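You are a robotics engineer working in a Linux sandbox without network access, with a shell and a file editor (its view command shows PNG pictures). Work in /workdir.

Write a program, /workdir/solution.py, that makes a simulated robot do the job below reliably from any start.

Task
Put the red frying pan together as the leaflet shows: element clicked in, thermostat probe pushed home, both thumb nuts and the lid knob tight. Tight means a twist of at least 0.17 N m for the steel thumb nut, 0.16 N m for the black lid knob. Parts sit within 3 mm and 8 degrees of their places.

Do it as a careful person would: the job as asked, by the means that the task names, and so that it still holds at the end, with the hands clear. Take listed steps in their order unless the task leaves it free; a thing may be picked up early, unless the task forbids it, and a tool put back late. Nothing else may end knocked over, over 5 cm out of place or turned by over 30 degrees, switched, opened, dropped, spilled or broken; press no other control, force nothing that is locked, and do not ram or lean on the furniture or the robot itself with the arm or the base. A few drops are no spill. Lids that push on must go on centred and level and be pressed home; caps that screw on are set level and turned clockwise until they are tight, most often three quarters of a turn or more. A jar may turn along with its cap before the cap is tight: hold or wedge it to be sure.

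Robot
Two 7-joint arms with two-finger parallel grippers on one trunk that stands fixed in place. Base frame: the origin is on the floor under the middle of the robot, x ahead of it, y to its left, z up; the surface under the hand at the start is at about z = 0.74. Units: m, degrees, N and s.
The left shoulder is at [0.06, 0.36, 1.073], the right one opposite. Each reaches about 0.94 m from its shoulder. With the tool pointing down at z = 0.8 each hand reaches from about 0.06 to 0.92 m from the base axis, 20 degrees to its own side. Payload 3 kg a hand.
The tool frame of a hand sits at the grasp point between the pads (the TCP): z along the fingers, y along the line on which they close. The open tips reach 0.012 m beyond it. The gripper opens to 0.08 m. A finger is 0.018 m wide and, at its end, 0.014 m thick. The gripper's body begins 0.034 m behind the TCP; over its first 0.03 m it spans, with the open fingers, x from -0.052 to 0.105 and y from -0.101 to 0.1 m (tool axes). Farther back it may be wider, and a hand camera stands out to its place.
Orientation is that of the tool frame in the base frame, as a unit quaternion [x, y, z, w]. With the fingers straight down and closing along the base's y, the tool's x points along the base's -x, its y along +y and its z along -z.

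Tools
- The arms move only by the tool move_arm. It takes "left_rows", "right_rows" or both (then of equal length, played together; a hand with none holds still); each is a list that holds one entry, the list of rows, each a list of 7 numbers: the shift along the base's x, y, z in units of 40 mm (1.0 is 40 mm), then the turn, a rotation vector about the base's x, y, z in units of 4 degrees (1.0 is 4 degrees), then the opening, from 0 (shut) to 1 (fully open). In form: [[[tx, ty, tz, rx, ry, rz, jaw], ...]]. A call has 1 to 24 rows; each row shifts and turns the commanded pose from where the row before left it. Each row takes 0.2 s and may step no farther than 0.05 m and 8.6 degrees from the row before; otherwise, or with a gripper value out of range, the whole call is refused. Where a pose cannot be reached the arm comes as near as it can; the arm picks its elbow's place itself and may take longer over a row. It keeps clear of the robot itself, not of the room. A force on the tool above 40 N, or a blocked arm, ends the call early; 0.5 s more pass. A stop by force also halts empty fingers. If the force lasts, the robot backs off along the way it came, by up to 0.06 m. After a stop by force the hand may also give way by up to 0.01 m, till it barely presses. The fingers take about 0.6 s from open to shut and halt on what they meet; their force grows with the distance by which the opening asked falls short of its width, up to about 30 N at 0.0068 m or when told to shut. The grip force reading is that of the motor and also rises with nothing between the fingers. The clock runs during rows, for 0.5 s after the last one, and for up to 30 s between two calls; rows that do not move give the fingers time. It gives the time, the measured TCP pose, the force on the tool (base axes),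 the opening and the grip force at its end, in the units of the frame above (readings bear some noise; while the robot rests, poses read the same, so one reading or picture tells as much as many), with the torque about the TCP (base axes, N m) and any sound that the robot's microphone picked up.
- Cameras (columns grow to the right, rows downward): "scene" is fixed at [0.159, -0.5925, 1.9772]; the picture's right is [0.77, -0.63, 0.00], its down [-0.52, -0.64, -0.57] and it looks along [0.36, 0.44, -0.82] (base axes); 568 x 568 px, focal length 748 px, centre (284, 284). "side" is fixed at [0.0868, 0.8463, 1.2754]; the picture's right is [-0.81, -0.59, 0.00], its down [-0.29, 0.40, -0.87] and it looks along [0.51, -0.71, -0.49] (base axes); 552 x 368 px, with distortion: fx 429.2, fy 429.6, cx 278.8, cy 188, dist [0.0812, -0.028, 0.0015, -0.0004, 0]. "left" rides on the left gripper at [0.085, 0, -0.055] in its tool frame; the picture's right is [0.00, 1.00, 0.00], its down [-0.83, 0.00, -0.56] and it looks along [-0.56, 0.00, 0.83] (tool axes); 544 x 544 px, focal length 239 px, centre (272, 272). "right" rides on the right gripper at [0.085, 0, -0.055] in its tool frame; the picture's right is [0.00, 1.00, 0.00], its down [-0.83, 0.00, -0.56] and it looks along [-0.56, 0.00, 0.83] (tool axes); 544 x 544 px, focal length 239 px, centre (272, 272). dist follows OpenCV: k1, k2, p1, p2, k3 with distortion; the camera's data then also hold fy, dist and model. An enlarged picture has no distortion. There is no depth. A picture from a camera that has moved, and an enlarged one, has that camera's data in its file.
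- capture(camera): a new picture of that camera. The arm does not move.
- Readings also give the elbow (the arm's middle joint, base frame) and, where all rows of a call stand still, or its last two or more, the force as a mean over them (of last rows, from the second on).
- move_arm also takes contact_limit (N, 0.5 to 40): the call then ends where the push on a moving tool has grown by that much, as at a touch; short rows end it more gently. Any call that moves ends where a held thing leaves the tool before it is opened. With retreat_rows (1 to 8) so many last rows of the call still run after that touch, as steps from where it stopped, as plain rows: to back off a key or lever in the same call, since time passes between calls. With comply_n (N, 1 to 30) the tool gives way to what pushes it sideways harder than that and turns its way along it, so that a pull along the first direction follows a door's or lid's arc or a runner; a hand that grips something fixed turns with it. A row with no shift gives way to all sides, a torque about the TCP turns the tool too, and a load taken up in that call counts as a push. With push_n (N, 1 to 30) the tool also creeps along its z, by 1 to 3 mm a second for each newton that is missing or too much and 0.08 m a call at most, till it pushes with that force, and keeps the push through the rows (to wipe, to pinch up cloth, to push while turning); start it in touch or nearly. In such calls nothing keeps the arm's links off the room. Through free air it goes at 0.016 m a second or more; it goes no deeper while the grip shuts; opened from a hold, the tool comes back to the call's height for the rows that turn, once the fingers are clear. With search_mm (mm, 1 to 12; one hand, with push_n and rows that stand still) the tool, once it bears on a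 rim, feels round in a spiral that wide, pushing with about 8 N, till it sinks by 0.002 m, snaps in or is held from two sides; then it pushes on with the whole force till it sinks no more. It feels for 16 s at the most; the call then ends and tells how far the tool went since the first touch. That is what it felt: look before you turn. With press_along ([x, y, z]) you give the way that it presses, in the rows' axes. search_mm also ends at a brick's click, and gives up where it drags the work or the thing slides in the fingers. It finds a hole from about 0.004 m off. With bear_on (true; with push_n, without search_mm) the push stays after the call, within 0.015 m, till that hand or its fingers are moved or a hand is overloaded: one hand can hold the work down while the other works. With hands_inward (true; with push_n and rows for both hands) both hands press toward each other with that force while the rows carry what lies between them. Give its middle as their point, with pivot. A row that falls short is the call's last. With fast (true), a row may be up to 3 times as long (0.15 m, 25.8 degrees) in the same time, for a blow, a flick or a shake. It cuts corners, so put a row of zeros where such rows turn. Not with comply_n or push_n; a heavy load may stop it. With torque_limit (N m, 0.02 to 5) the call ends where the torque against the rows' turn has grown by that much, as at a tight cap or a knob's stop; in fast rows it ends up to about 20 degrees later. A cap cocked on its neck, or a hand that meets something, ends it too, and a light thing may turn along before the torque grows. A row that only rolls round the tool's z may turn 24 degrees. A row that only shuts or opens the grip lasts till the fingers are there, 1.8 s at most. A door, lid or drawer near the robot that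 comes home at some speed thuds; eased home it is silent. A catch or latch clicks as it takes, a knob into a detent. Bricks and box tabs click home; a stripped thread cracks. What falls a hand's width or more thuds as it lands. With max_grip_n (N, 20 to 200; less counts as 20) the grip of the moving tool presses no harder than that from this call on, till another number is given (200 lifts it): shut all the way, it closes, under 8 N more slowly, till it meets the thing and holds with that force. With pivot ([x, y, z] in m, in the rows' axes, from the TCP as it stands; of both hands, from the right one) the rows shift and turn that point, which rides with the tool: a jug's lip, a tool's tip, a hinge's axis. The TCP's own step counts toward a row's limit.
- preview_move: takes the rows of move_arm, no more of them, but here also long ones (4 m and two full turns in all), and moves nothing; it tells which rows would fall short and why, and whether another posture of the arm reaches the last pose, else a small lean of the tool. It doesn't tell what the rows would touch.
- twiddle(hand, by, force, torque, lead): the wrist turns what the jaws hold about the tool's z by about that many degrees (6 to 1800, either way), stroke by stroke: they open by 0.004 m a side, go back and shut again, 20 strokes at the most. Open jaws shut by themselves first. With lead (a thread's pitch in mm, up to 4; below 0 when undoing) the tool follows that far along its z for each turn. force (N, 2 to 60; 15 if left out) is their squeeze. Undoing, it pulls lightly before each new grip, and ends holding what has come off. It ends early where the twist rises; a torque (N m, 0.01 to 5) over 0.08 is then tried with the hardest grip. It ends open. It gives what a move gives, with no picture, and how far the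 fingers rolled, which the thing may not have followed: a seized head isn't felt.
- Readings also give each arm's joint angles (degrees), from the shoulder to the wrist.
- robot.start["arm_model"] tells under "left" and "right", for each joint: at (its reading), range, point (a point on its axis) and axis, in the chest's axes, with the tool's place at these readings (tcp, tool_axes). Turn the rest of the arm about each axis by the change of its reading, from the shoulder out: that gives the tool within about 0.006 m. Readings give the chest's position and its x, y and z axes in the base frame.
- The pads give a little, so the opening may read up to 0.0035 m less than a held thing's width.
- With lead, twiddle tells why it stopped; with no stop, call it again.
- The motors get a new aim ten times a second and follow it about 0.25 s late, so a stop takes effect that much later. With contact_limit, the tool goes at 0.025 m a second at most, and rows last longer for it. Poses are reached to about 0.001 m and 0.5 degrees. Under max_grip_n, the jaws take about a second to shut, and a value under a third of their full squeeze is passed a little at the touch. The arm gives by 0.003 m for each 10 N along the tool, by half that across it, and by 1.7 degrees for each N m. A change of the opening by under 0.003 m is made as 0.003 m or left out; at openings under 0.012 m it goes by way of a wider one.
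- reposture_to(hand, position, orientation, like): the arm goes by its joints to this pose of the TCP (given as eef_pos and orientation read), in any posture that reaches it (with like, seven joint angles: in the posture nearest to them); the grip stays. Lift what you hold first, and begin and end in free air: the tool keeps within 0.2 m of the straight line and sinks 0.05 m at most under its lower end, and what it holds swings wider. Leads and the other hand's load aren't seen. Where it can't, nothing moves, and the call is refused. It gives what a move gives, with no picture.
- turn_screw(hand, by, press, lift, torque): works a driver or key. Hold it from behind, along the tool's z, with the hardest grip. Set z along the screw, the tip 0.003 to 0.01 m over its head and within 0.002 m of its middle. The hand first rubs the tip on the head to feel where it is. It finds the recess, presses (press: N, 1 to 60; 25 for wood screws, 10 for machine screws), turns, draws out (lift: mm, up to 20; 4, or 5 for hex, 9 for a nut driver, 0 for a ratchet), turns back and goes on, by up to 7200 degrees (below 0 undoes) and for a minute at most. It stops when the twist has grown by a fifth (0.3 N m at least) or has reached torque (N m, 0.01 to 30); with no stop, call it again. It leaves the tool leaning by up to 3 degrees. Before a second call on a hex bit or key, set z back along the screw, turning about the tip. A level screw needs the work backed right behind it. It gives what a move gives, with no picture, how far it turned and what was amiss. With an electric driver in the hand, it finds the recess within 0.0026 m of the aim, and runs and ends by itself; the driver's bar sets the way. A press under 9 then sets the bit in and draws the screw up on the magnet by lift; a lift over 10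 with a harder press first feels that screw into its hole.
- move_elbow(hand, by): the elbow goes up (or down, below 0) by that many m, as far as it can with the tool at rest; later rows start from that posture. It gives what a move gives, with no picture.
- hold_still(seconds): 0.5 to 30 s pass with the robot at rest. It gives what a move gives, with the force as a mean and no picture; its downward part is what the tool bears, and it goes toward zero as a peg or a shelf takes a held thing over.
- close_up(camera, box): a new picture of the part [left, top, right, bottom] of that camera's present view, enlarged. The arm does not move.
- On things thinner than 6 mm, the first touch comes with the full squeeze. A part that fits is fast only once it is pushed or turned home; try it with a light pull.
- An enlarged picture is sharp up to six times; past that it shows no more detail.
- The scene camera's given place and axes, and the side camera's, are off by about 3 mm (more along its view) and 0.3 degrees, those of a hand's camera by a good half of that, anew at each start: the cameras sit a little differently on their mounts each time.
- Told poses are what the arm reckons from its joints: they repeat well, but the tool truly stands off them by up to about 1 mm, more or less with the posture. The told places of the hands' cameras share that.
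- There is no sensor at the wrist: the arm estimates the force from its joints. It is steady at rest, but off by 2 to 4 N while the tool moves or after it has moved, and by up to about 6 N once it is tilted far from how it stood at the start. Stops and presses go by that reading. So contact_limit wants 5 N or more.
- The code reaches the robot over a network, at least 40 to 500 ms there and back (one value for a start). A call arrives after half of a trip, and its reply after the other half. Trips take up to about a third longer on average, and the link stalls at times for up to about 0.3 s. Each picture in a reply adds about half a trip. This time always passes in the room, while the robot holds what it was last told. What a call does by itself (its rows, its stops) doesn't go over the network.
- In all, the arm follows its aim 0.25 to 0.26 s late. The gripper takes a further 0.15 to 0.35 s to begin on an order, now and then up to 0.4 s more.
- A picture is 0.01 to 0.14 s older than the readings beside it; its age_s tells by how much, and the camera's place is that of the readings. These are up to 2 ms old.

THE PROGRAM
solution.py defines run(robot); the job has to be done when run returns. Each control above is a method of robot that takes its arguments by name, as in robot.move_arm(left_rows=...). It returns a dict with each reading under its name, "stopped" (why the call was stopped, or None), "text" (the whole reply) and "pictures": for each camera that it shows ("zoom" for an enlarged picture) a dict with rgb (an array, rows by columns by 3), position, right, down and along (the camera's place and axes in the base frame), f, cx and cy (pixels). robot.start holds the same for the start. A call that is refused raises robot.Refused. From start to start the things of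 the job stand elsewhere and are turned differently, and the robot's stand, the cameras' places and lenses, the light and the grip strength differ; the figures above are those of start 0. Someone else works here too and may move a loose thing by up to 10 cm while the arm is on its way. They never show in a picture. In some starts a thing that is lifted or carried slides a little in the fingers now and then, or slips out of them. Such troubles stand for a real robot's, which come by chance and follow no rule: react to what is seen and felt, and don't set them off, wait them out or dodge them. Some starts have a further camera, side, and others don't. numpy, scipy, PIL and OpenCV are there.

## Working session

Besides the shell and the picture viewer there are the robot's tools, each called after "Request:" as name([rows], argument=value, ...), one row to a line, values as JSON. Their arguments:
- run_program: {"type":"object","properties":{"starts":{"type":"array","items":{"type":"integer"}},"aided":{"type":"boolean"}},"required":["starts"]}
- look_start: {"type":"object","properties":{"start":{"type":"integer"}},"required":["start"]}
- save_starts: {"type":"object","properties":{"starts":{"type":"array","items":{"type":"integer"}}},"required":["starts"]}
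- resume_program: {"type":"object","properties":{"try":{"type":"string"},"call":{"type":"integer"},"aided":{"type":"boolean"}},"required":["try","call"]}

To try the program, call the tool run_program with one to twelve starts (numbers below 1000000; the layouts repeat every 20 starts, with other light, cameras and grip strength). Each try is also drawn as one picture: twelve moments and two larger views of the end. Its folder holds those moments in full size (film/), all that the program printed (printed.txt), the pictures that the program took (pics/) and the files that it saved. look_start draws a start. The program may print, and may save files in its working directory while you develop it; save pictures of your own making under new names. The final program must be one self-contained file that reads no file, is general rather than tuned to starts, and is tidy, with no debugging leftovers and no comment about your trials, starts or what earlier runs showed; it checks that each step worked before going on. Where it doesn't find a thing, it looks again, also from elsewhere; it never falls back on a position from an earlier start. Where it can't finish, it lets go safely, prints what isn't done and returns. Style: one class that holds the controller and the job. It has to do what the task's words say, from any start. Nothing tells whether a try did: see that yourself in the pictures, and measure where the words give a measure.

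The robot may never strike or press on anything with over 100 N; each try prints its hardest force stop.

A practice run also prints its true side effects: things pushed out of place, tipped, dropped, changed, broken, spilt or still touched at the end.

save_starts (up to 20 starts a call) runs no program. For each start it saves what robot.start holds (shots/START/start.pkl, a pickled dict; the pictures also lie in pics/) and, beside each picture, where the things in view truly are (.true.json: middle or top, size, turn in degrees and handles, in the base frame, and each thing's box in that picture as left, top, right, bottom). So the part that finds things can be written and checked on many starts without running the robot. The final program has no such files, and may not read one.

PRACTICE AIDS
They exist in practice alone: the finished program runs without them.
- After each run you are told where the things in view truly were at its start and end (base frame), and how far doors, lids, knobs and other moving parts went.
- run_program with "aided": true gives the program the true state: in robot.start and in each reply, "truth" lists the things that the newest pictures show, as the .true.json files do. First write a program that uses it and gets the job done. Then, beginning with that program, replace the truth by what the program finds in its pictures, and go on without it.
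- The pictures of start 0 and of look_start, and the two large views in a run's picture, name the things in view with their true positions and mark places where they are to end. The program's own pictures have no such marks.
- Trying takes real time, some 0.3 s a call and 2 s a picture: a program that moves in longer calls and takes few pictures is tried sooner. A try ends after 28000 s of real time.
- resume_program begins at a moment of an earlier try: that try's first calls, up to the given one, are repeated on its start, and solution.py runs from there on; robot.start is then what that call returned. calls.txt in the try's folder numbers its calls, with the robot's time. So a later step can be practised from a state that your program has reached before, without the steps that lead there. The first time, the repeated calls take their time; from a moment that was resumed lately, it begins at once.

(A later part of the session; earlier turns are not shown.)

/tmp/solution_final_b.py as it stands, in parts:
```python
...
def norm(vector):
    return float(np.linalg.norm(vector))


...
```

Request:
run_program(starts=[220,226,227,228,229,230,231,232,233,238,239,240])

```text
start 220: the program ran to its end; ended at 1662 s after 612 calls; force stops 0; side effects: none; picture: runs/065_start220/film.png
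truly, at the start (base frame, m): frying pan stand middle [0.706, 0.113, 0.783], turned 162.0 degrees; reflector dish middle [0.575, 0.508, 0.752], turned -91.0 degrees; red pan middle [0.748, 0.449, 0.772], turned -91.0 degrees; side handle middle [0.621, -0.124, 0.755], turned -90.0 degrees; side handle middle [0.543, -0.124, 0.755], turned -90.0 degrees; round glass lid middle [0.74, -0.248, 0.77], turned -90.0 degrees; grey thermostat probe middle [0.566, -0.219, 0.761], turned 32.0 degrees; heating element middle [0.58, 0.375, 0.755], turned -91.0 degrees; steel thumb nut middle [0.785, -0.112, 0.751], turned -90.0 degrees; steel thumb nut middle [0.705, -0.112, 0.751], turned -90.0 degrees; black lid knob middle [0.521, -0.357, 0.755], turned -134.0 degrees; cream enamel tray middle [0.665, -0.21, 0.746], turned -90.0 degrees; white enamel tray middle [0.672, 0.45, 0.746], turned -91.0 degrees
truly, at the end (base frame, m): frying pan stand middle [0.68, 0.104, 0.782], turned 162.0 degrees; reflector dish middle [0.668, 0.068, 0.778], turned -108.0 degrees; red pan middle [0.669, 0.067, 0.826], turned -18.0 degrees; side handle middle [0.544, 0.106, 0.829], turned 162.0 degrees; side handle middle [0.794, 0.029, 0.829], turned -17.0 degrees; round glass lid middle [0.67, 0.067, 0.863], turned 178.0 degrees; grey thermostat probe middle [0.708, 0.193, 0.785], turned 162.0 degrees; heating element middle [0.668, 0.067, 0.785], turned -17.0 degrees; steel thumb nut middle [0.562, 0.101, 0.849], turned -88.0 degrees; steel thumb nut middle [0.776, 0.033, 0.849], turned -147.0 degrees; black lid knob middle [0.67, 0.067, 0.892], turned 104.0 degrees
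Trying again: the pictures don't show the socket where it was expected
Trying again: the right hand fell short

start 226: the program ran to its end; ended at 1496 s after 598 calls; force stops 0; side effects: none; picture: runs/065_start226/film.png
truly, at the start (base frame, m): frying pan stand middle [0.509, 0.23, 0.783], turned 85.0 degrees; reflector dish middle [0.412, 0.601, 0.752], turned -91.0 degrees; red pan middle [0.584, 0.541, 0.772], turned -91.0 degrees; side handle middle [0.505, 0.068, 0.751], turned -16.0 degrees; side handle middle [0.39, -0.029, 0.755], turned -90.0 degrees; round glass lid middle [0.588, -0.151, 0.77], turned -90.0 degrees; grey thermostat probe middle [0.423, -0.129, 0.761], turned -90.0 degrees; heating element middle [0.417, 0.468, 0.755], turned -91.0 degrees; steel thumb nut middle [0.632, -0.015, 0.751], turned -90.0 degrees; steel thumb nut middle [0.552, -0.015, 0.751], turned -90.0 degrees; black lid knob middle [0.403, -0.209, 0.759], turned -90.0 degrees; cream enamel tray middle [0.513, -0.114, 0.746], turned -90.0 degrees; white enamel tray middle [0.509, 0.543, 0.746], turned -91.0 degrees; frying pan leaflet middle [0.842, 0.136, 0.873], turned -89.0 degrees
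truly, at the end (base frame, m): frying pan stand middle [0.508, 0.231, 0.782], turned 86.0 degrees; reflector dish middle [0.471, 0.234, 0.778], turned -94.0 degrees; red pan middle [0.471, 0.235, 0.826], turned -94.0 degrees; side handle middle [0.479, 0.365, 0.829], turned 86.0 degrees; side handle middle [0.462, 0.104, 0.829], turned -95.0 degrees; round glass lid middle [0.471, 0.235, 0.863], turned 85.0 degrees; grey thermostat probe middle [0.602, 0.225, 0.785], turned 86.0 degrees; heating element middle [0.47, 0.234, 0.785], turned -94.0 degrees; steel thumb nut middle [0.479, 0.346, 0.849], turned -71.0 degrees; steel thumb nut middle [0.462, 0.123, 0.849], turned -71.0 degrees; black lid knob middle [0.471, 0.235, 0.892], turned 100.0 degrees; white enamel tray middle [0.509, 0.543, 0.746], turned -91.0 degrees
Trying again: the left hand was stopped on its way

start 227: the program ran to its end; ended at 1407 s after 549 calls; force stops 0; side effects: none; picture: runs/065_start227/film.png
truly, at the start (base frame, m): frying pan stand middle [0.497, 0.13, 0.783], turned -133.0 degrees; reflector dish middle [0.427, 0.521, 0.752], turned -92.0 degrees; red pan middle [0.598, 0.458, 0.772], turned -92.0 degrees; side handle middle [0.471, -0.124, 0.755], turned -90.0 degrees; side handle middle [0.393, -0.124, 0.755], turned -90.0 degrees; round glass lid middle [0.59, -0.248, 0.77], turned -90.0 degrees; grey thermostat probe middle [0.426, -0.225, 0.761], turned -90.0 degrees; heating element middle [0.429, 0.388, 0.755], turned -92.0 degrees; steel thumb nut middle [0.75, -0.194, 0.747], turned -105.0 degrees; steel thumb nut middle [0.554, -0.092, 0.751], turned 105.0 degrees; black lid knob middle [0.419, -0.328, 0.759], turned -115.0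 degrees; cream enamel tray middle [0.515, -0.21, 0.746], turned -90.0 degrees; frying pan leaflet middle [0.828, 0.124, 0.873], turned -91.0 degrees; white enamel tray middle [0.522, 0.461, 0.746], turned -92.0 degrees
truly, at the end (base frame, m): frying pan stand middle [0.498, 0.131, 0.782], turned -134.0 degrees; reflector dish middle [0.526, 0.103, 0.778], turned -120.0 degrees; red pan middle [0.525, 0.103, 0.826], turned -134.0 degrees; side handle middle [0.616, 0.197, 0.829], turned 46.0 degrees; side handle middle [0.435, 0.008, 0.829], turned -134.0 degrees; round glass lid middle [0.526, 0.103, 0.863], turned -73.0 degrees; grey thermostat probe middle [0.43, 0.195, 0.785], turned -133.0 degrees; heating element middle [0.526, 0.104, 0.785], turned -134.0 degrees; steel thumb nut middle [0.604, 0.183, 0.849], turned -81.0 degrees; steel thumb nut middle [0.447, 0.023, 0.849], turned 84.0 degrees; black lid knob middle [0.526, 0.103, 0.892], turned -53.0 degrees
Trying again: the probe lies otherwise than it seemed

start 228: the program ran to its end; ended at 1536 s after 582 calls; force stops 0; side effects: none; picture: runs/065_start228/film.png
truly, at the start (base frame, m): frying pan stand middle [0.455, 0.177, 0.783], turned -86.0 degrees; reflector dish middle [0.359, 0.56, 0.752], turned -87.0 degrees; red pan middle [0.536, 0.512, 0.772], turned -87.0 degrees; side handle middle [0.414, -0.077, 0.755], turned -90.0 degrees; side handle middle [0.336, -0.077, 0.755], turned -90.0 degrees; round glass lid middle [0.533, -0.2, 0.77], turned -90.0 degrees; grey thermostat probe middle [0.369, -0.178, 0.761], turned -90.0 degrees; heating element middle [0.373, 0.428, 0.755], turned -87.0 degrees; steel thumb nut middle [0.661, -0.145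, 0.747], turned 45.0 degrees; steel thumb nut middle [0.531, 0.014, 0.747], turned -91.0 degrees; black lid knob middle [0.313, -0.275, 0.759], turned 26.0 degrees; frying pan leaflet middle [0.793, 0.252, 0.873], turned -81.0 degrees; cream enamel tray middle [0.458, -0.162, 0.746], turned -90.0 degrees; white enamel tray middle [0.46, 0.509, 0.746], turned -87.0 degrees
truly, at the end (base frame, m): frying pan stand middle [0.455, 0.178, 0.782], turned -87.0 degrees; reflector dish middle [0.493, 0.18, 0.778], turned -101.0 degrees; red pan middle [0.495, 0.18, 0.826], turned -87.0 degrees; side handle middle [0.487, 0.311, 0.829], turned 93.0 degrees; side handle middle [0.502, 0.049, 0.829], turned -89.0 degrees; round glass lid middle [0.495, 0.18, 0.863], turned 164.0 degrees; grey thermostat probe middle [0.361, 0.173, 0.785], turned -87.0 degrees; heating element middle [0.494, 0.18, 0.785], turned -87.0 degrees; steel thumb nut middle [0.488, 0.292, 0.849], turned 130.0 degrees; steel thumb nut middle [0.501, 0.068, 0.849], turned -172.0 degrees; black lid knob middle [0.495, 0.18, 0.892], turned -5.0 degrees; white enamel tray middle [0.46, 0.509, 0.746], turned -87.0 degrees
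Trying again: the pictures don't show the handle where it was expected

start 229: the program ran to its end; ended at 1535 s after 575 calls; force stops 1, the hardest at 43 N; side effects: none; picture: runs/065_start229/film.png
truly, at the start (base frame, m): frying pan stand middle [0.524, 0.077, 0.783], turned -91.0 degrees; reflector dish middle [0.419, 0.42, 0.752], turned -95.0 degrees; red pan middle [0.588, 0.351, 0.772], turned -95.0 degrees; side handle middle [0.477, -0.18, 0.755], turned -91.0 degrees; side handle middle [0.399, -0.178, 0.755], turned -91.0 degrees; round glass lid middle [0.594, -0.306, 0.77], turned -91.0 degrees; grey thermostat probe middle [0.392, -0.289, 0.761], turned 105.0 degrees; heating element middle [0.416, 0.287, 0.755], turned -95.0 degrees; steel thumb nut middle [0.741, -0.203, 0.747], turned 167.0 degrees; steel thumb nut middle [0.575, -0.086, 0.747], turned 45.0 degrees; black lid knob middle [0.366, -0.372, 0.759], turned 96.0 degrees; cream enamel tray middle [0.52, -0.266, 0.746], turned -91.0 degrees; frying pan leaflet middle [0.845, 0.157, 0.873], turned -80.0 degrees; white enamel tray middle [0.512, 0.357, 0.746], turned -95.0 degrees
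truly, at the end (base frame, m): frying pan stand middle [0.536, 0.046, 0.782], turned -86.0 degrees; reflector dish middle [0.574, 0.049, 0.778], turned -119.0 degrees; red pan middle [0.574, 0.048, 0.826], turned -86.0 degrees; side handle middle [0.565, 0.179, 0.829], turned 94.0 degrees; side handle middle [0.583, -0.083, 0.829], turned -87.0 degrees; round glass lid middle [0.574, 0.049, 0.863], turned -91.0 degrees; grey thermostat probe middle [0.442, 0.039, 0.785], turned -86.0 degrees; heating element middle [0.574, 0.049, 0.785], turned -86.0 degrees; steel thumb nut middle [0.567, 0.16, 0.849], turned -168.0 degrees; steel thumb nut middle [0.582, -0.063, 0.849], turned -20.0 degrees; black lid knob middle [0.574, 0.049, 0.892], turned 51.0 degrees
Trying again: the right hand was stopped on its way
Trying again: the pictures don't show the stand where it was expected

start 230: the program ran to its end; ended at 1451 s after 568 calls; force stops 1, the hardest at 40 N; side effects: none; picture: runs/065_start230/film.png
truly, at the start (base frame, m): frying pan stand middle [0.573, 0.067, 0.783], turned -95.0 degrees; reflector dish middle [0.452, 0.437, 0.752], turned -89.0 degrees; red pan middle [0.627, 0.385, 0.772], turned -89.0 degrees; side handle middle [0.521, -0.174, 0.755], turned -90.0 degrees; side handle middle [0.443, -0.174, 0.755], turned -90.0 degrees; round glass lid middle [0.64, -0.298, 0.77], turned -90.0 degrees; grey thermostat probe middle [0.492, -0.283, 0.761], turned -74.0 degrees; heating element middle [0.463, 0.304, 0.755], turned -89.0 degrees; steel thumb nut middle [0.695, -0.144, 0.751], turned 75.0 degrees; steel thumb nut middle [0.593, -0.169, 0.751], turned -162.0 degrees; black lid knob middle [0.454, -0.373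, 0.759], turned -52.0 degrees; cream enamel tray middle [0.565, -0.26, 0.746], turned -90.0 degrees; white enamel tray middle [0.551, 0.383, 0.746], turned -89.0 degrees; frying pan leaflet middle [0.881, 0.106, 0.873], turned -86.0 degrees
truly, at the end (base frame, m): frying pan stand middle [0.577, 0.071, 0.782], turned -95.0 degrees; reflector dish middle [0.615, 0.067, 0.778], turned -111.0 degrees; red pan middle [0.615, 0.068, 0.826], turned -95.0 degrees; side handle middle [0.627, 0.198, 0.829], turned 84.0 degrees; side handle middle [0.604, -0.062, 0.829], turned -96.0 degrees; round glass lid middle [0.616, 0.068, 0.863], turned 94.0 degrees; grey thermostat probe middle [0.483, 0.079, 0.785], turned -95.0 degrees; heating element middle [0.615, 0.067, 0.785], turned -95.0 degrees; steel thumb nut middle [0.605, -0.044, 0.849], turned 50.0 degrees; steel thumb nut middle [0.626, 0.179, 0.849], turned -100.0 degrees; black lid knob middle [0.616, 0.068, 0.892], turned 177.0 degrees

start 231: the program ran to its end; ended at 1578 s after 613 calls; force stops 0; side effects: none; picture: runs/065_start231/film.png
truly, at the start (base frame, m): frying pan stand middle [0.492, 0.057, 0.783], turned -88.0 degrees; reflector dish middle [0.371, 0.451, 0.752], turned -95.0 degrees; red pan middle [0.539, 0.38, 0.772], turned -95.0 degrees; side handle middle [0.421, -0.174, 0.755], turned -90.0 degrees; side handle middle [0.343, -0.174, 0.755], turned -90.0 degrees; round glass lid middle [0.54, -0.298, 0.77], turned -90.0 degrees; grey thermostat probe middle [0.356, -0.272, 0.761], turned -114.0 degrees; heating element middle [0.367, 0.317, 0.755], turned -95.0 degrees; steel thumb nut middle [0.603, -0.109, 0.747], turned -15.0 degrees; steel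 thumb nut middle [0.512, -0.077, 0.747], turned -177.0 degrees; black lid knob middle [0.317, -0.407, 0.755], turned 158.0 degrees; cream enamel tray middle [0.465, -0.26, 0.746], turned -90.0 degrees; frying pan leaflet middle [0.784, 0.055, 0.873], turned -84.0 degrees
truly, at the end (base frame, m): frying pan stand middle [0.493, 0.057, 0.782], turned -88.0 degrees; reflector dish middle [0.531, 0.058, 0.778], turned -106.0 degrees; red pan middle [0.532, 0.058, 0.826], turned -88.0 degrees; side handle middle [0.526, 0.189, 0.829], turned 92.0 degrees; side handle middle [0.538, -0.073, 0.829], turned -88.0 degrees; round glass lid middle [0.533, 0.058, 0.863], turned -51.0 degrees; grey thermostat probe middle [0.399, 0.053, 0.785], turned -88.0 degrees; heating element middle [0.531, 0.058, 0.785], turned -88.0 degrees; steel thumb nut middle [0.528, 0.169, 0.849], turned -70.0 degrees; steel thumb nut middle [0.536, -0.054, 0.849], turned 54.0 degrees; black lid knob middle [0.533, 0.058, 0.892], turned 167.0 degrees
Trying again: the left hand was stopped on its way

start 232: the program ran to its end; ended at 1491 s after 610 calls; force stops 1, the hardest at 40 N; side effects: none; picture: runs/065_start232/film.png
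truly, at the start (base frame, m): frying pan stand middle [0.492, -0.01, 0.783], turned -84.0 degrees; reflector dish middle [0.383, 0.412, 0.752], turned -91.0 degrees; red pan middle [0.556, 0.352, 0.772], turned -91.0 degrees; side handle middle [0.421, -0.224, 0.755], turned -90.0 degrees; side handle middle [0.333, -0.219, 0.755], turned 85.0 degrees; round glass lid middle [0.54, -0.348, 0.77], turned -90.0 degrees; grey thermostat probe middle [0.353, -0.324, 0.761], turned -68.0 degrees; heating element middle [0.388, 0.279, 0.755], turned -91.0 degrees; steel thumb nut middle [0.585, -0.212, 0.751], turned -90.0 degrees; steel thumb nut middle [0.528, -0.219, 0.751], turned 86.0 degrees; black lid knob middle [0.326, -0.398, 0.759], turned -11.0 degrees; cream enamel tray middle [0.465, -0.31, 0.746], turned -90.0 degrees; white enamel tray middle [0.48, 0.354, 0.746], turned -91.0 degrees
truly, at the end (base frame, m): frying pan stand middle [0.498, -0.009, 0.782], turned -85.0 degrees; reflector dish middle [0.536, -0.005, 0.778], turned -130.0 degrees; red pan middle [0.537, -0.006, 0.826], turned -85.0 degrees; side handle middle [0.549, -0.136, 0.829], turned -86.0 degrees; side handle middle [0.525, 0.124, 0.829], turned 96.0 degrees; round glass lid middle [0.537, -0.006, 0.863], turned -165.0 degrees; grey thermostat probe middle [0.404, -0.017, 0.785], turned -84.0 degrees; heating element middle [0.536, -0.005, 0.785], turned -85.0 degrees; steel thumb nut middle [0.547, -0.118, 0.849], turned -84.0 degrees; steel thumb nut middle [0.527, 0.106, 0.849], turned -125.0 degrees; black lid knob middle [0.537, -0.006, 0.892], turned -102.0 degrees
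Trying again: the fingers missed the knob

start 233: the program ran to its end; ended at 1785 s after 614 calls; force stops 0; side effects: none; picture: runs/065_start233/film.png
truly, at the start (base frame, m): frying pan stand middle [0.506, 0.147, 0.783], turned 83.0 degrees; reflector dish middle [0.377, 0.504, 0.752], turned -97.0 degrees; red pan middle [0.544, 0.429, 0.772], turned -97.0 degrees; side handle middle [0.421, -0.124, 0.755], turned -90.0 degrees; side handle middle [0.343, -0.124, 0.755], turned -90.0 degrees; round glass lid middle [0.54, -0.248, 0.77], turned -90.0 degrees; grey thermostat probe middle [0.391, -0.272, 0.761], turned -161.0 degrees; heating element middle [0.37, 0.371, 0.755], turned -97.0 degrees; steel thumb nut middle [0.583, -0.054, 0.747], turned -124.0 degrees; steel thumb nut middle [0.518, -0.026, 0.747], turned 72.0 degrees; black lid knob middle [0.321, -0.357, 0.755], turned -31.0 degrees; cream enamel tray middle [0.465, -0.21, 0.746], turned -90.0 degrees; frying pan leaflet middle [0.796, 0.14, 0.873], turned -94.0 degrees; white enamel tray middle [0.468, 0.437, 0.746], turned -97.0 degrees
truly, at the end (base frame, m): frying pan stand middle [0.47, 0.166, 0.782], turned 84.0 degrees; reflector dish middle [0.431, 0.171, 0.778], turned -104.0 degrees; red pan middle [0.433, 0.17, 0.826], turned -96.0 degrees; side handle middle [0.445, 0.301, 0.829], turned 84.0 degrees; side handle middle [0.42, 0.04, 0.829], turned -96.0 degrees; round glass lid middle [0.433, 0.17, 0.863], turned -60.0 degrees; grey thermostat probe middle [0.564, 0.156, 0.785], turned 84.0 degrees; heating element middle [0.432, 0.17, 0.785], turned -96.0 degrees; steel thumb nut middle [0.421, 0.059, 0.849], turned -127.0 degrees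; steel thumb nut middle [0.445, 0.282, 0.849], turned 54.0 degrees; black lid knob middle [0.433, 0.17, 0.892], turned 78.0 degrees
Trying again: the probe doesn't sit right

start 238: the program ran to its end; ended at 1628 s after 629 calls; force stops 0; side effects: none; picture: runs/065_start238/film.png
truly, at the start (base frame, m): frying pan stand middle [0.746, 0.079, 0.783], turned -89.0 degrees; reflector dish middle [0.617, 0.416, 0.752], turned -90.0 degrees; red pan middle [0.791, 0.36, 0.772], turned -90.0 degrees; side handle middle [0.671, -0.174, 0.755], turned -90.0 degrees; side handle middle [0.593, -0.174, 0.755], turned -90.0 degrees; round glass lid middle [0.79, -0.298, 0.77], turned -90.0 degrees; grey thermostat probe middle [0.596, -0.257, 0.761], turned 83.0 degrees; heating element middle [0.625, 0.283, 0.755], turned -90.0 degrees; steel thumb nut middle [0.818, -0.112, 0.747], turned -38.0 degrees; steel thumb nut middle [0.675, -0.092, 0.747], turned -131.0 degrees; black lid knob middle [0.58, -0.376, 0.759], turned -152.0 degrees; white enamel tray middle [0.715, 0.36, 0.746], turned -90.0 degrees; cream enamel tray middle [0.715, -0.26, 0.746], turned -90.0 degrees
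truly, at the end (base frame, m): frying pan stand middle [0.742, 0.078, 0.782], turned -91.0 degrees; reflector dish middle [0.782, 0.076, 0.778], turned -16.0 degrees; red pan middle [0.781, 0.078, 0.826], turned -91.0 degrees; side handle middle [0.781, -0.053, 0.829], turned -91.0 degrees; side handle middle [0.782, 0.209, 0.829], turned 89.0 degrees; round glass lid middle [0.782, 0.078, 0.863], turned -115.0 degrees; grey thermostat probe middle [0.648, 0.08, 0.785], turned -91.0 degrees; heating element middle [0.781, 0.077, 0.785], turned -91.0 degrees; steel thumb nut middle [0.78, -0.034, 0.849], turned -20.0 degrees; steel thumb nut middle [0.783, 0.19, 0.849], turned 154.0 degrees; black lid knob middle [0.782, 0.078, 0.892], turned 63.0 degrees
Trying again: the left hand fell short
Trying again: the left hand fell short

start 239: the program ran to its end; ended at 1437 s after 553 calls; force stops 0; side effects: none; picture: runs/065_start239/film.png
truly, at the start (base frame, m): frying pan stand middle [0.581, 0.024, 0.783], turned -157.0 degrees; reflector dish middle [0.469, 0.398, 0.752], turned -88.0 degrees; red pan middle [0.645, 0.35, 0.772], turned -88.0 degrees; side handle middle [0.521, -0.224, 0.755], turned -90.0 degrees; side handle middle [0.443, -0.224, 0.755], turned -90.0 degrees; round glass lid middle [0.64, -0.348, 0.77], turned -90.0 degrees; grey thermostat probe middle [0.476, -0.325, 0.761], turned -90.0 degrees; heating element middle [0.483, 0.266, 0.755], turned -88.0 degrees; steel thumb nut middle [0.744, -0.163, 0.747], turned -171.0 degrees; steel thumb nut middle [0.631, -0.197, 0.751], turned 178.0 degrees; black lid knob middle [0.438, -0.416, 0.759], turned -47.0 degrees; cream enamel tray middle [0.565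, -0.31, 0.746], turned -90.0 degrees; white enamel tray middle [0.569, 0.346, 0.746], turned -88.0 degrees
truly, at the end (base frame, m): frying pan stand middle [0.588, 0.017, 0.782], turned -157.0 degrees; reflector dish middle [0.602, -0.019, 0.778], turned -141.0 degrees; red pan middle [0.603, -0.02, 0.826], turned -157.0 degrees; side handle middle [0.723, 0.031, 0.829], turned 23.0 degrees; side handle middle [0.482, -0.071, 0.829], turned -157.0 degrees; round glass lid middle [0.603, -0.019, 0.863], turned -87.0 degrees; grey thermostat probe middle [0.552, 0.103, 0.785], turned -157.0 degrees; heating element middle [0.603, -0.019, 0.785], turned -158.0 degrees; steel thumb nut middle [0.499, -0.063, 0.849], turned -156.0 degrees; steel thumb nut middle [0.706, 0.024, 0.849], turned 121.0 degrees; black lid knob middle [0.603, -0.019, 0.892], turned -83.0 degrees

start 240: the program ran to its end; ended at 2632 s after 1100 calls; force stops 0; side effects: none; picture: runs/065_start240/film.png
truly, at the start (base frame, m): frying pan stand middle [0.706, 0.113, 0.783], turned 162.0 degrees; reflector dish middle [0.575, 0.508, 0.752], turned -91.0 degrees; red pan middle [0.748, 0.449, 0.772], turned -91.0 degrees; side handle middle [0.621, -0.124, 0.755], turned -90.0 degrees; side handle middle [0.543, -0.124, 0.755], turned -90.0 degrees; round glass lid middle [0.74, -0.248, 0.77], turned -90.0 degrees; grey thermostat probe middle [0.566, -0.219, 0.761], turned 32.0 degrees; heating element middle [0.581, 0.375, 0.755], turned -91.0 degrees; steel thumb nut middle [0.785, -0.112, 0.751], turned -90.0 degrees; steel thumb nut middle [0.705, -0.112, 0.751], turned -90.0 degrees; black lid knob middle [0.521, -0.357, 0.755], turned -134.0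 degrees; cream enamel tray middle [0.665, -0.21, 0.746], turned -90.0 degrees; white enamel tray middle [0.672, 0.45, 0.746], turned -91.0 degrees
truly, at the end (base frame, m): frying pan stand middle [0.691, 0.12, 0.782], turned 159.0 degrees; reflector dish middle [0.677, 0.083, 0.778], turned -110.0 degrees; red pan middle [0.678, 0.084, 0.826], turned -20.0 degrees; side handle middle [0.555, 0.128, 0.829], turned 160.0 degrees; side handle middle [0.801, 0.039, 0.829], turned -19.0 degrees; round glass lid middle [0.678, 0.084, 0.863], turned -19.0 degrees; grey thermostat probe middle [0.724, 0.208, 0.785], turned 159.0 degrees; heating element middle [0.677, 0.084, 0.785], turned -21.0 degrees; steel thumb nut middle [0.573, 0.122, 0.849], turned -49.0 degrees; steel thumb nut middle [0.783, 0.045, 0.849], turned -102.0 degrees; black lid knob middle [0.678, 0.084, 0.892], turned -103.0 degrees
Trying again: the left hand was stopped on its way
Trying again: the right hand was stopped on its way
Trying again: the right hand fell short
Trying again: the probe doesn't find the port
Trying again: the pictures don't show the probe where it was expected
Trying again: the probe doesn't find the port
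Trying again: the left hand was stopped on its way
Trying again: the probe doesn't find the port
```

```bash
cd /workdir; md5sum solution.py /tmp/solution_final_b.py runs/065_start240/solution.py; awk '{print $4,$5,$6,$7,$8}' runs/065_start226/calls.txt | sort | uniq -c; grep -c "Not done" runs/065_start*/printed.txt; ls runs/065_start226/pics | wc -l; cat runs/065_start226/pics/028_zoom.json 2>/dev/null | head -30
python3 - <<'EOF'
import numpy as np
R={220:((.68,.104,162),(.669,.067),(.708,.193,162),[(.562,.101),(.776,.033)],(.67,.067),(.668,.068),(.668,.067)),
226:((.508,.231,86),(.471,.235),(.602,.225,86),[(.479,.346),(.462,.123)],(.471,.235),(.471,.234),(.47,.234)),
227:((.498,.131,-134),(.525,.103),(.43,.195,-133),[(.604,.183),(.447,.023)],(.526,.103),(.526,.103),(.526,.104)),
228:((.455,.178,-87),(.495,.18),(.361,.173,-87),[(.488,.292),(.501,.068)],(.495,.18),(.493,.18),(.494,.18)),
229:((.536,.046,-86),(.574,.048),(.442,.039,-86),[(.567,.16),(.582,-.063)],(.574,.049),(.574,.049),(.574,.049)),
230:((.577,.071,-95),(.615,.068),(.483,.079,-95),[(.605,-.044),(.626,.179)],(.616,.068),(.615,.067),(.615,.067)),
231:((.493,.057,-88),(.532,.058),(.399,.053,-88),[(.528,.169),(.536,-.054)],(.533,.058),(.531,.058),(.531,.058)),
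232:((.498,-.009,-85),(.537,-.006),(.404,-.017,-84),[(.547,-.118),(.527,.106)],(.537,-.006),(.536,-.005),(.536,-.005)),
233:((.47,.166,84),(.433,.17),(.564,.156,84),[(.421,.059),(.445,.282)],(.433,.17),(.431,.171),(.432,.17)),
238:((.742,.078,-91),(.781,.078),(.648,.08,-91),[(.78,-.034),(.783,.19)],(.782,.078),(.782,.076),(.781,.077)),
239:((.588,.017,-157),(.603,-.02),(.552,.103,-157),[(.499,-.063),(.706,.024)],(.603,-.019),(.602,-.019),(.603,-.019)),
240:((.691,.12,159),(.678,.084),(.724,.208,159),[(.573,.122),(.783,.045)],(.678,.084),(.677,.083),(.677,.084))}
for k,(st,pan,pr,nuts,lid,dish,el) in R.items():
    el=np.array(el); d=lambda a,b=el:round(1000*float(np.linalg.norm(np.array(a[:2])-np.array(b[:2]))),1)
    print(k,'probe-element',d(pr),'turn',pr[2]-st[2],'pan',d(pan),'dish',d(dish),'lid',d(lid,pan),'nuts',[d(n,pan) for n in nuts])
EOF
```

```text
cbb750456dd6d4752a2bc6d377114fab  solution.py
cbb750456dd6d4752a2bc6d377114fab  /tmp/solution_final_b.py
cbb750456dd6d4752a2bc6d377114fab  runs/065_start240/solution.py
     11 capture    
    101 close_up    
    446 move_arm    
     40 twiddle    
runs/065_start220/printed.txt:0
runs/065_start226/printed.txt:0
runs/065_start227/printed.txt:0
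runs/065_start228/printed.txt:0
runs/065_start229/printed.txt:0
runs/065_start230/printed.txt:0
runs/065_start231/printed.txt:0
runs/065_start232/printed.txt:0
runs/065_start233/printed.txt:0
runs/065_start238/printed.txt:0
runs/065_start239/printed.txt:0
runs/065_start240/printed.txt:0
232
{"position": [0.4498, 0.2309, 1.0342], "right": [-0.0024, 1.0, 0.0001], "down": [0.8276, 0.002, 0.5615], "along": [0.5615, 0.0015, -0.8276], "f": 398.2, "cx": 269.5, "cy": 434.2, "age_s": 0.129}220 probe-element 132.2 turn 0 pan 1.0 dish 1.0 lid 1.0 nuts [112.3, 112.3]
226 probe-element 132.3 turn 0 pan 1.4 dish 1.0 lid 0.0 nuts [111.3, 112.4]
227 probe-element 132.3 turn 1 pan 1.4 dish 1.0 lid 1.0 nuts [112.4, 111.7]
228 probe-element 133.2 turn 0 pan 1.0 dish 1.0 lid 0.0 nuts [112.2, 112.2]
229 probe-element 132.4 turn 0 pan 1.0 dish 0.0 lid 1.0 nuts [112.2, 111.3]
230 probe-element 132.5 turn 0 pan 1.0 dish 0.0 lid 1.0 nuts [112.4, 111.5]
231 probe-element 132.1 turn 0 pan 1.0 dish 0.0 lid 1.0 nuts [111.1, 112.1]
232 probe-element 132.5 turn 1 pan 1.4 dish 0.0 lid 0.0 nuts [112.4, 112.4]
233 probe-element 132.7 turn 0 pan 1.0 dish 1.4 lid 0.0 nuts [111.6, 112.6]
238 probe-element 133.0 turn 0 pan 1.0 dish 1.4 lid 1.0 nuts [112.0, 112.0]
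239 probe-element 132.2 turn 0 pan 1.0 dish 1.0 lid 1.0 nuts [112.5, 112.0]
240 probe-element 132.6 turn 0 pan 1.0 dish 1.0 lid 0.0 nuts [111.7, 112.0]
```

View /workdir/runs/065_start240/film.png

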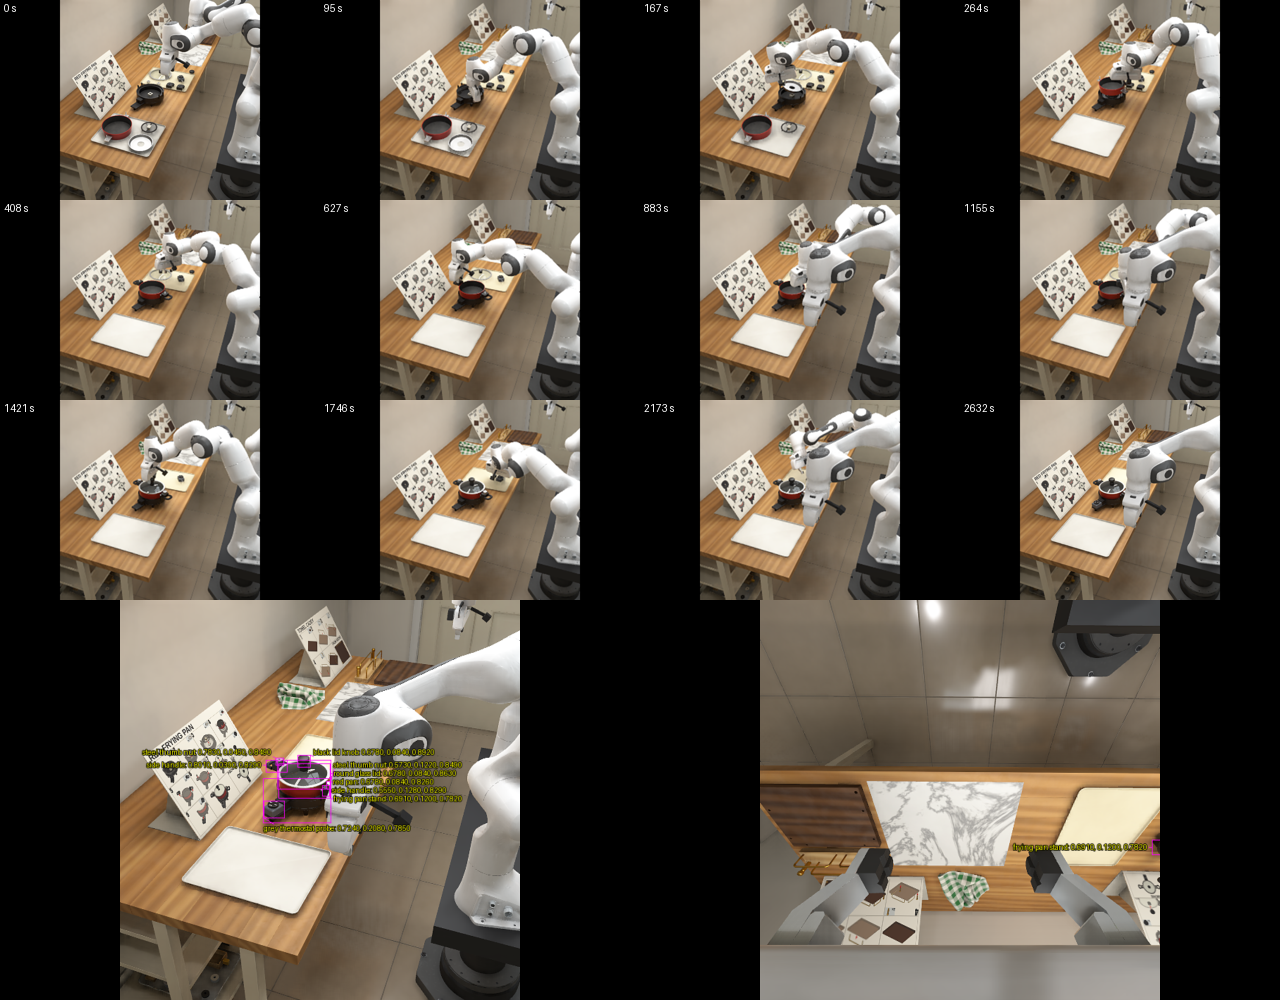

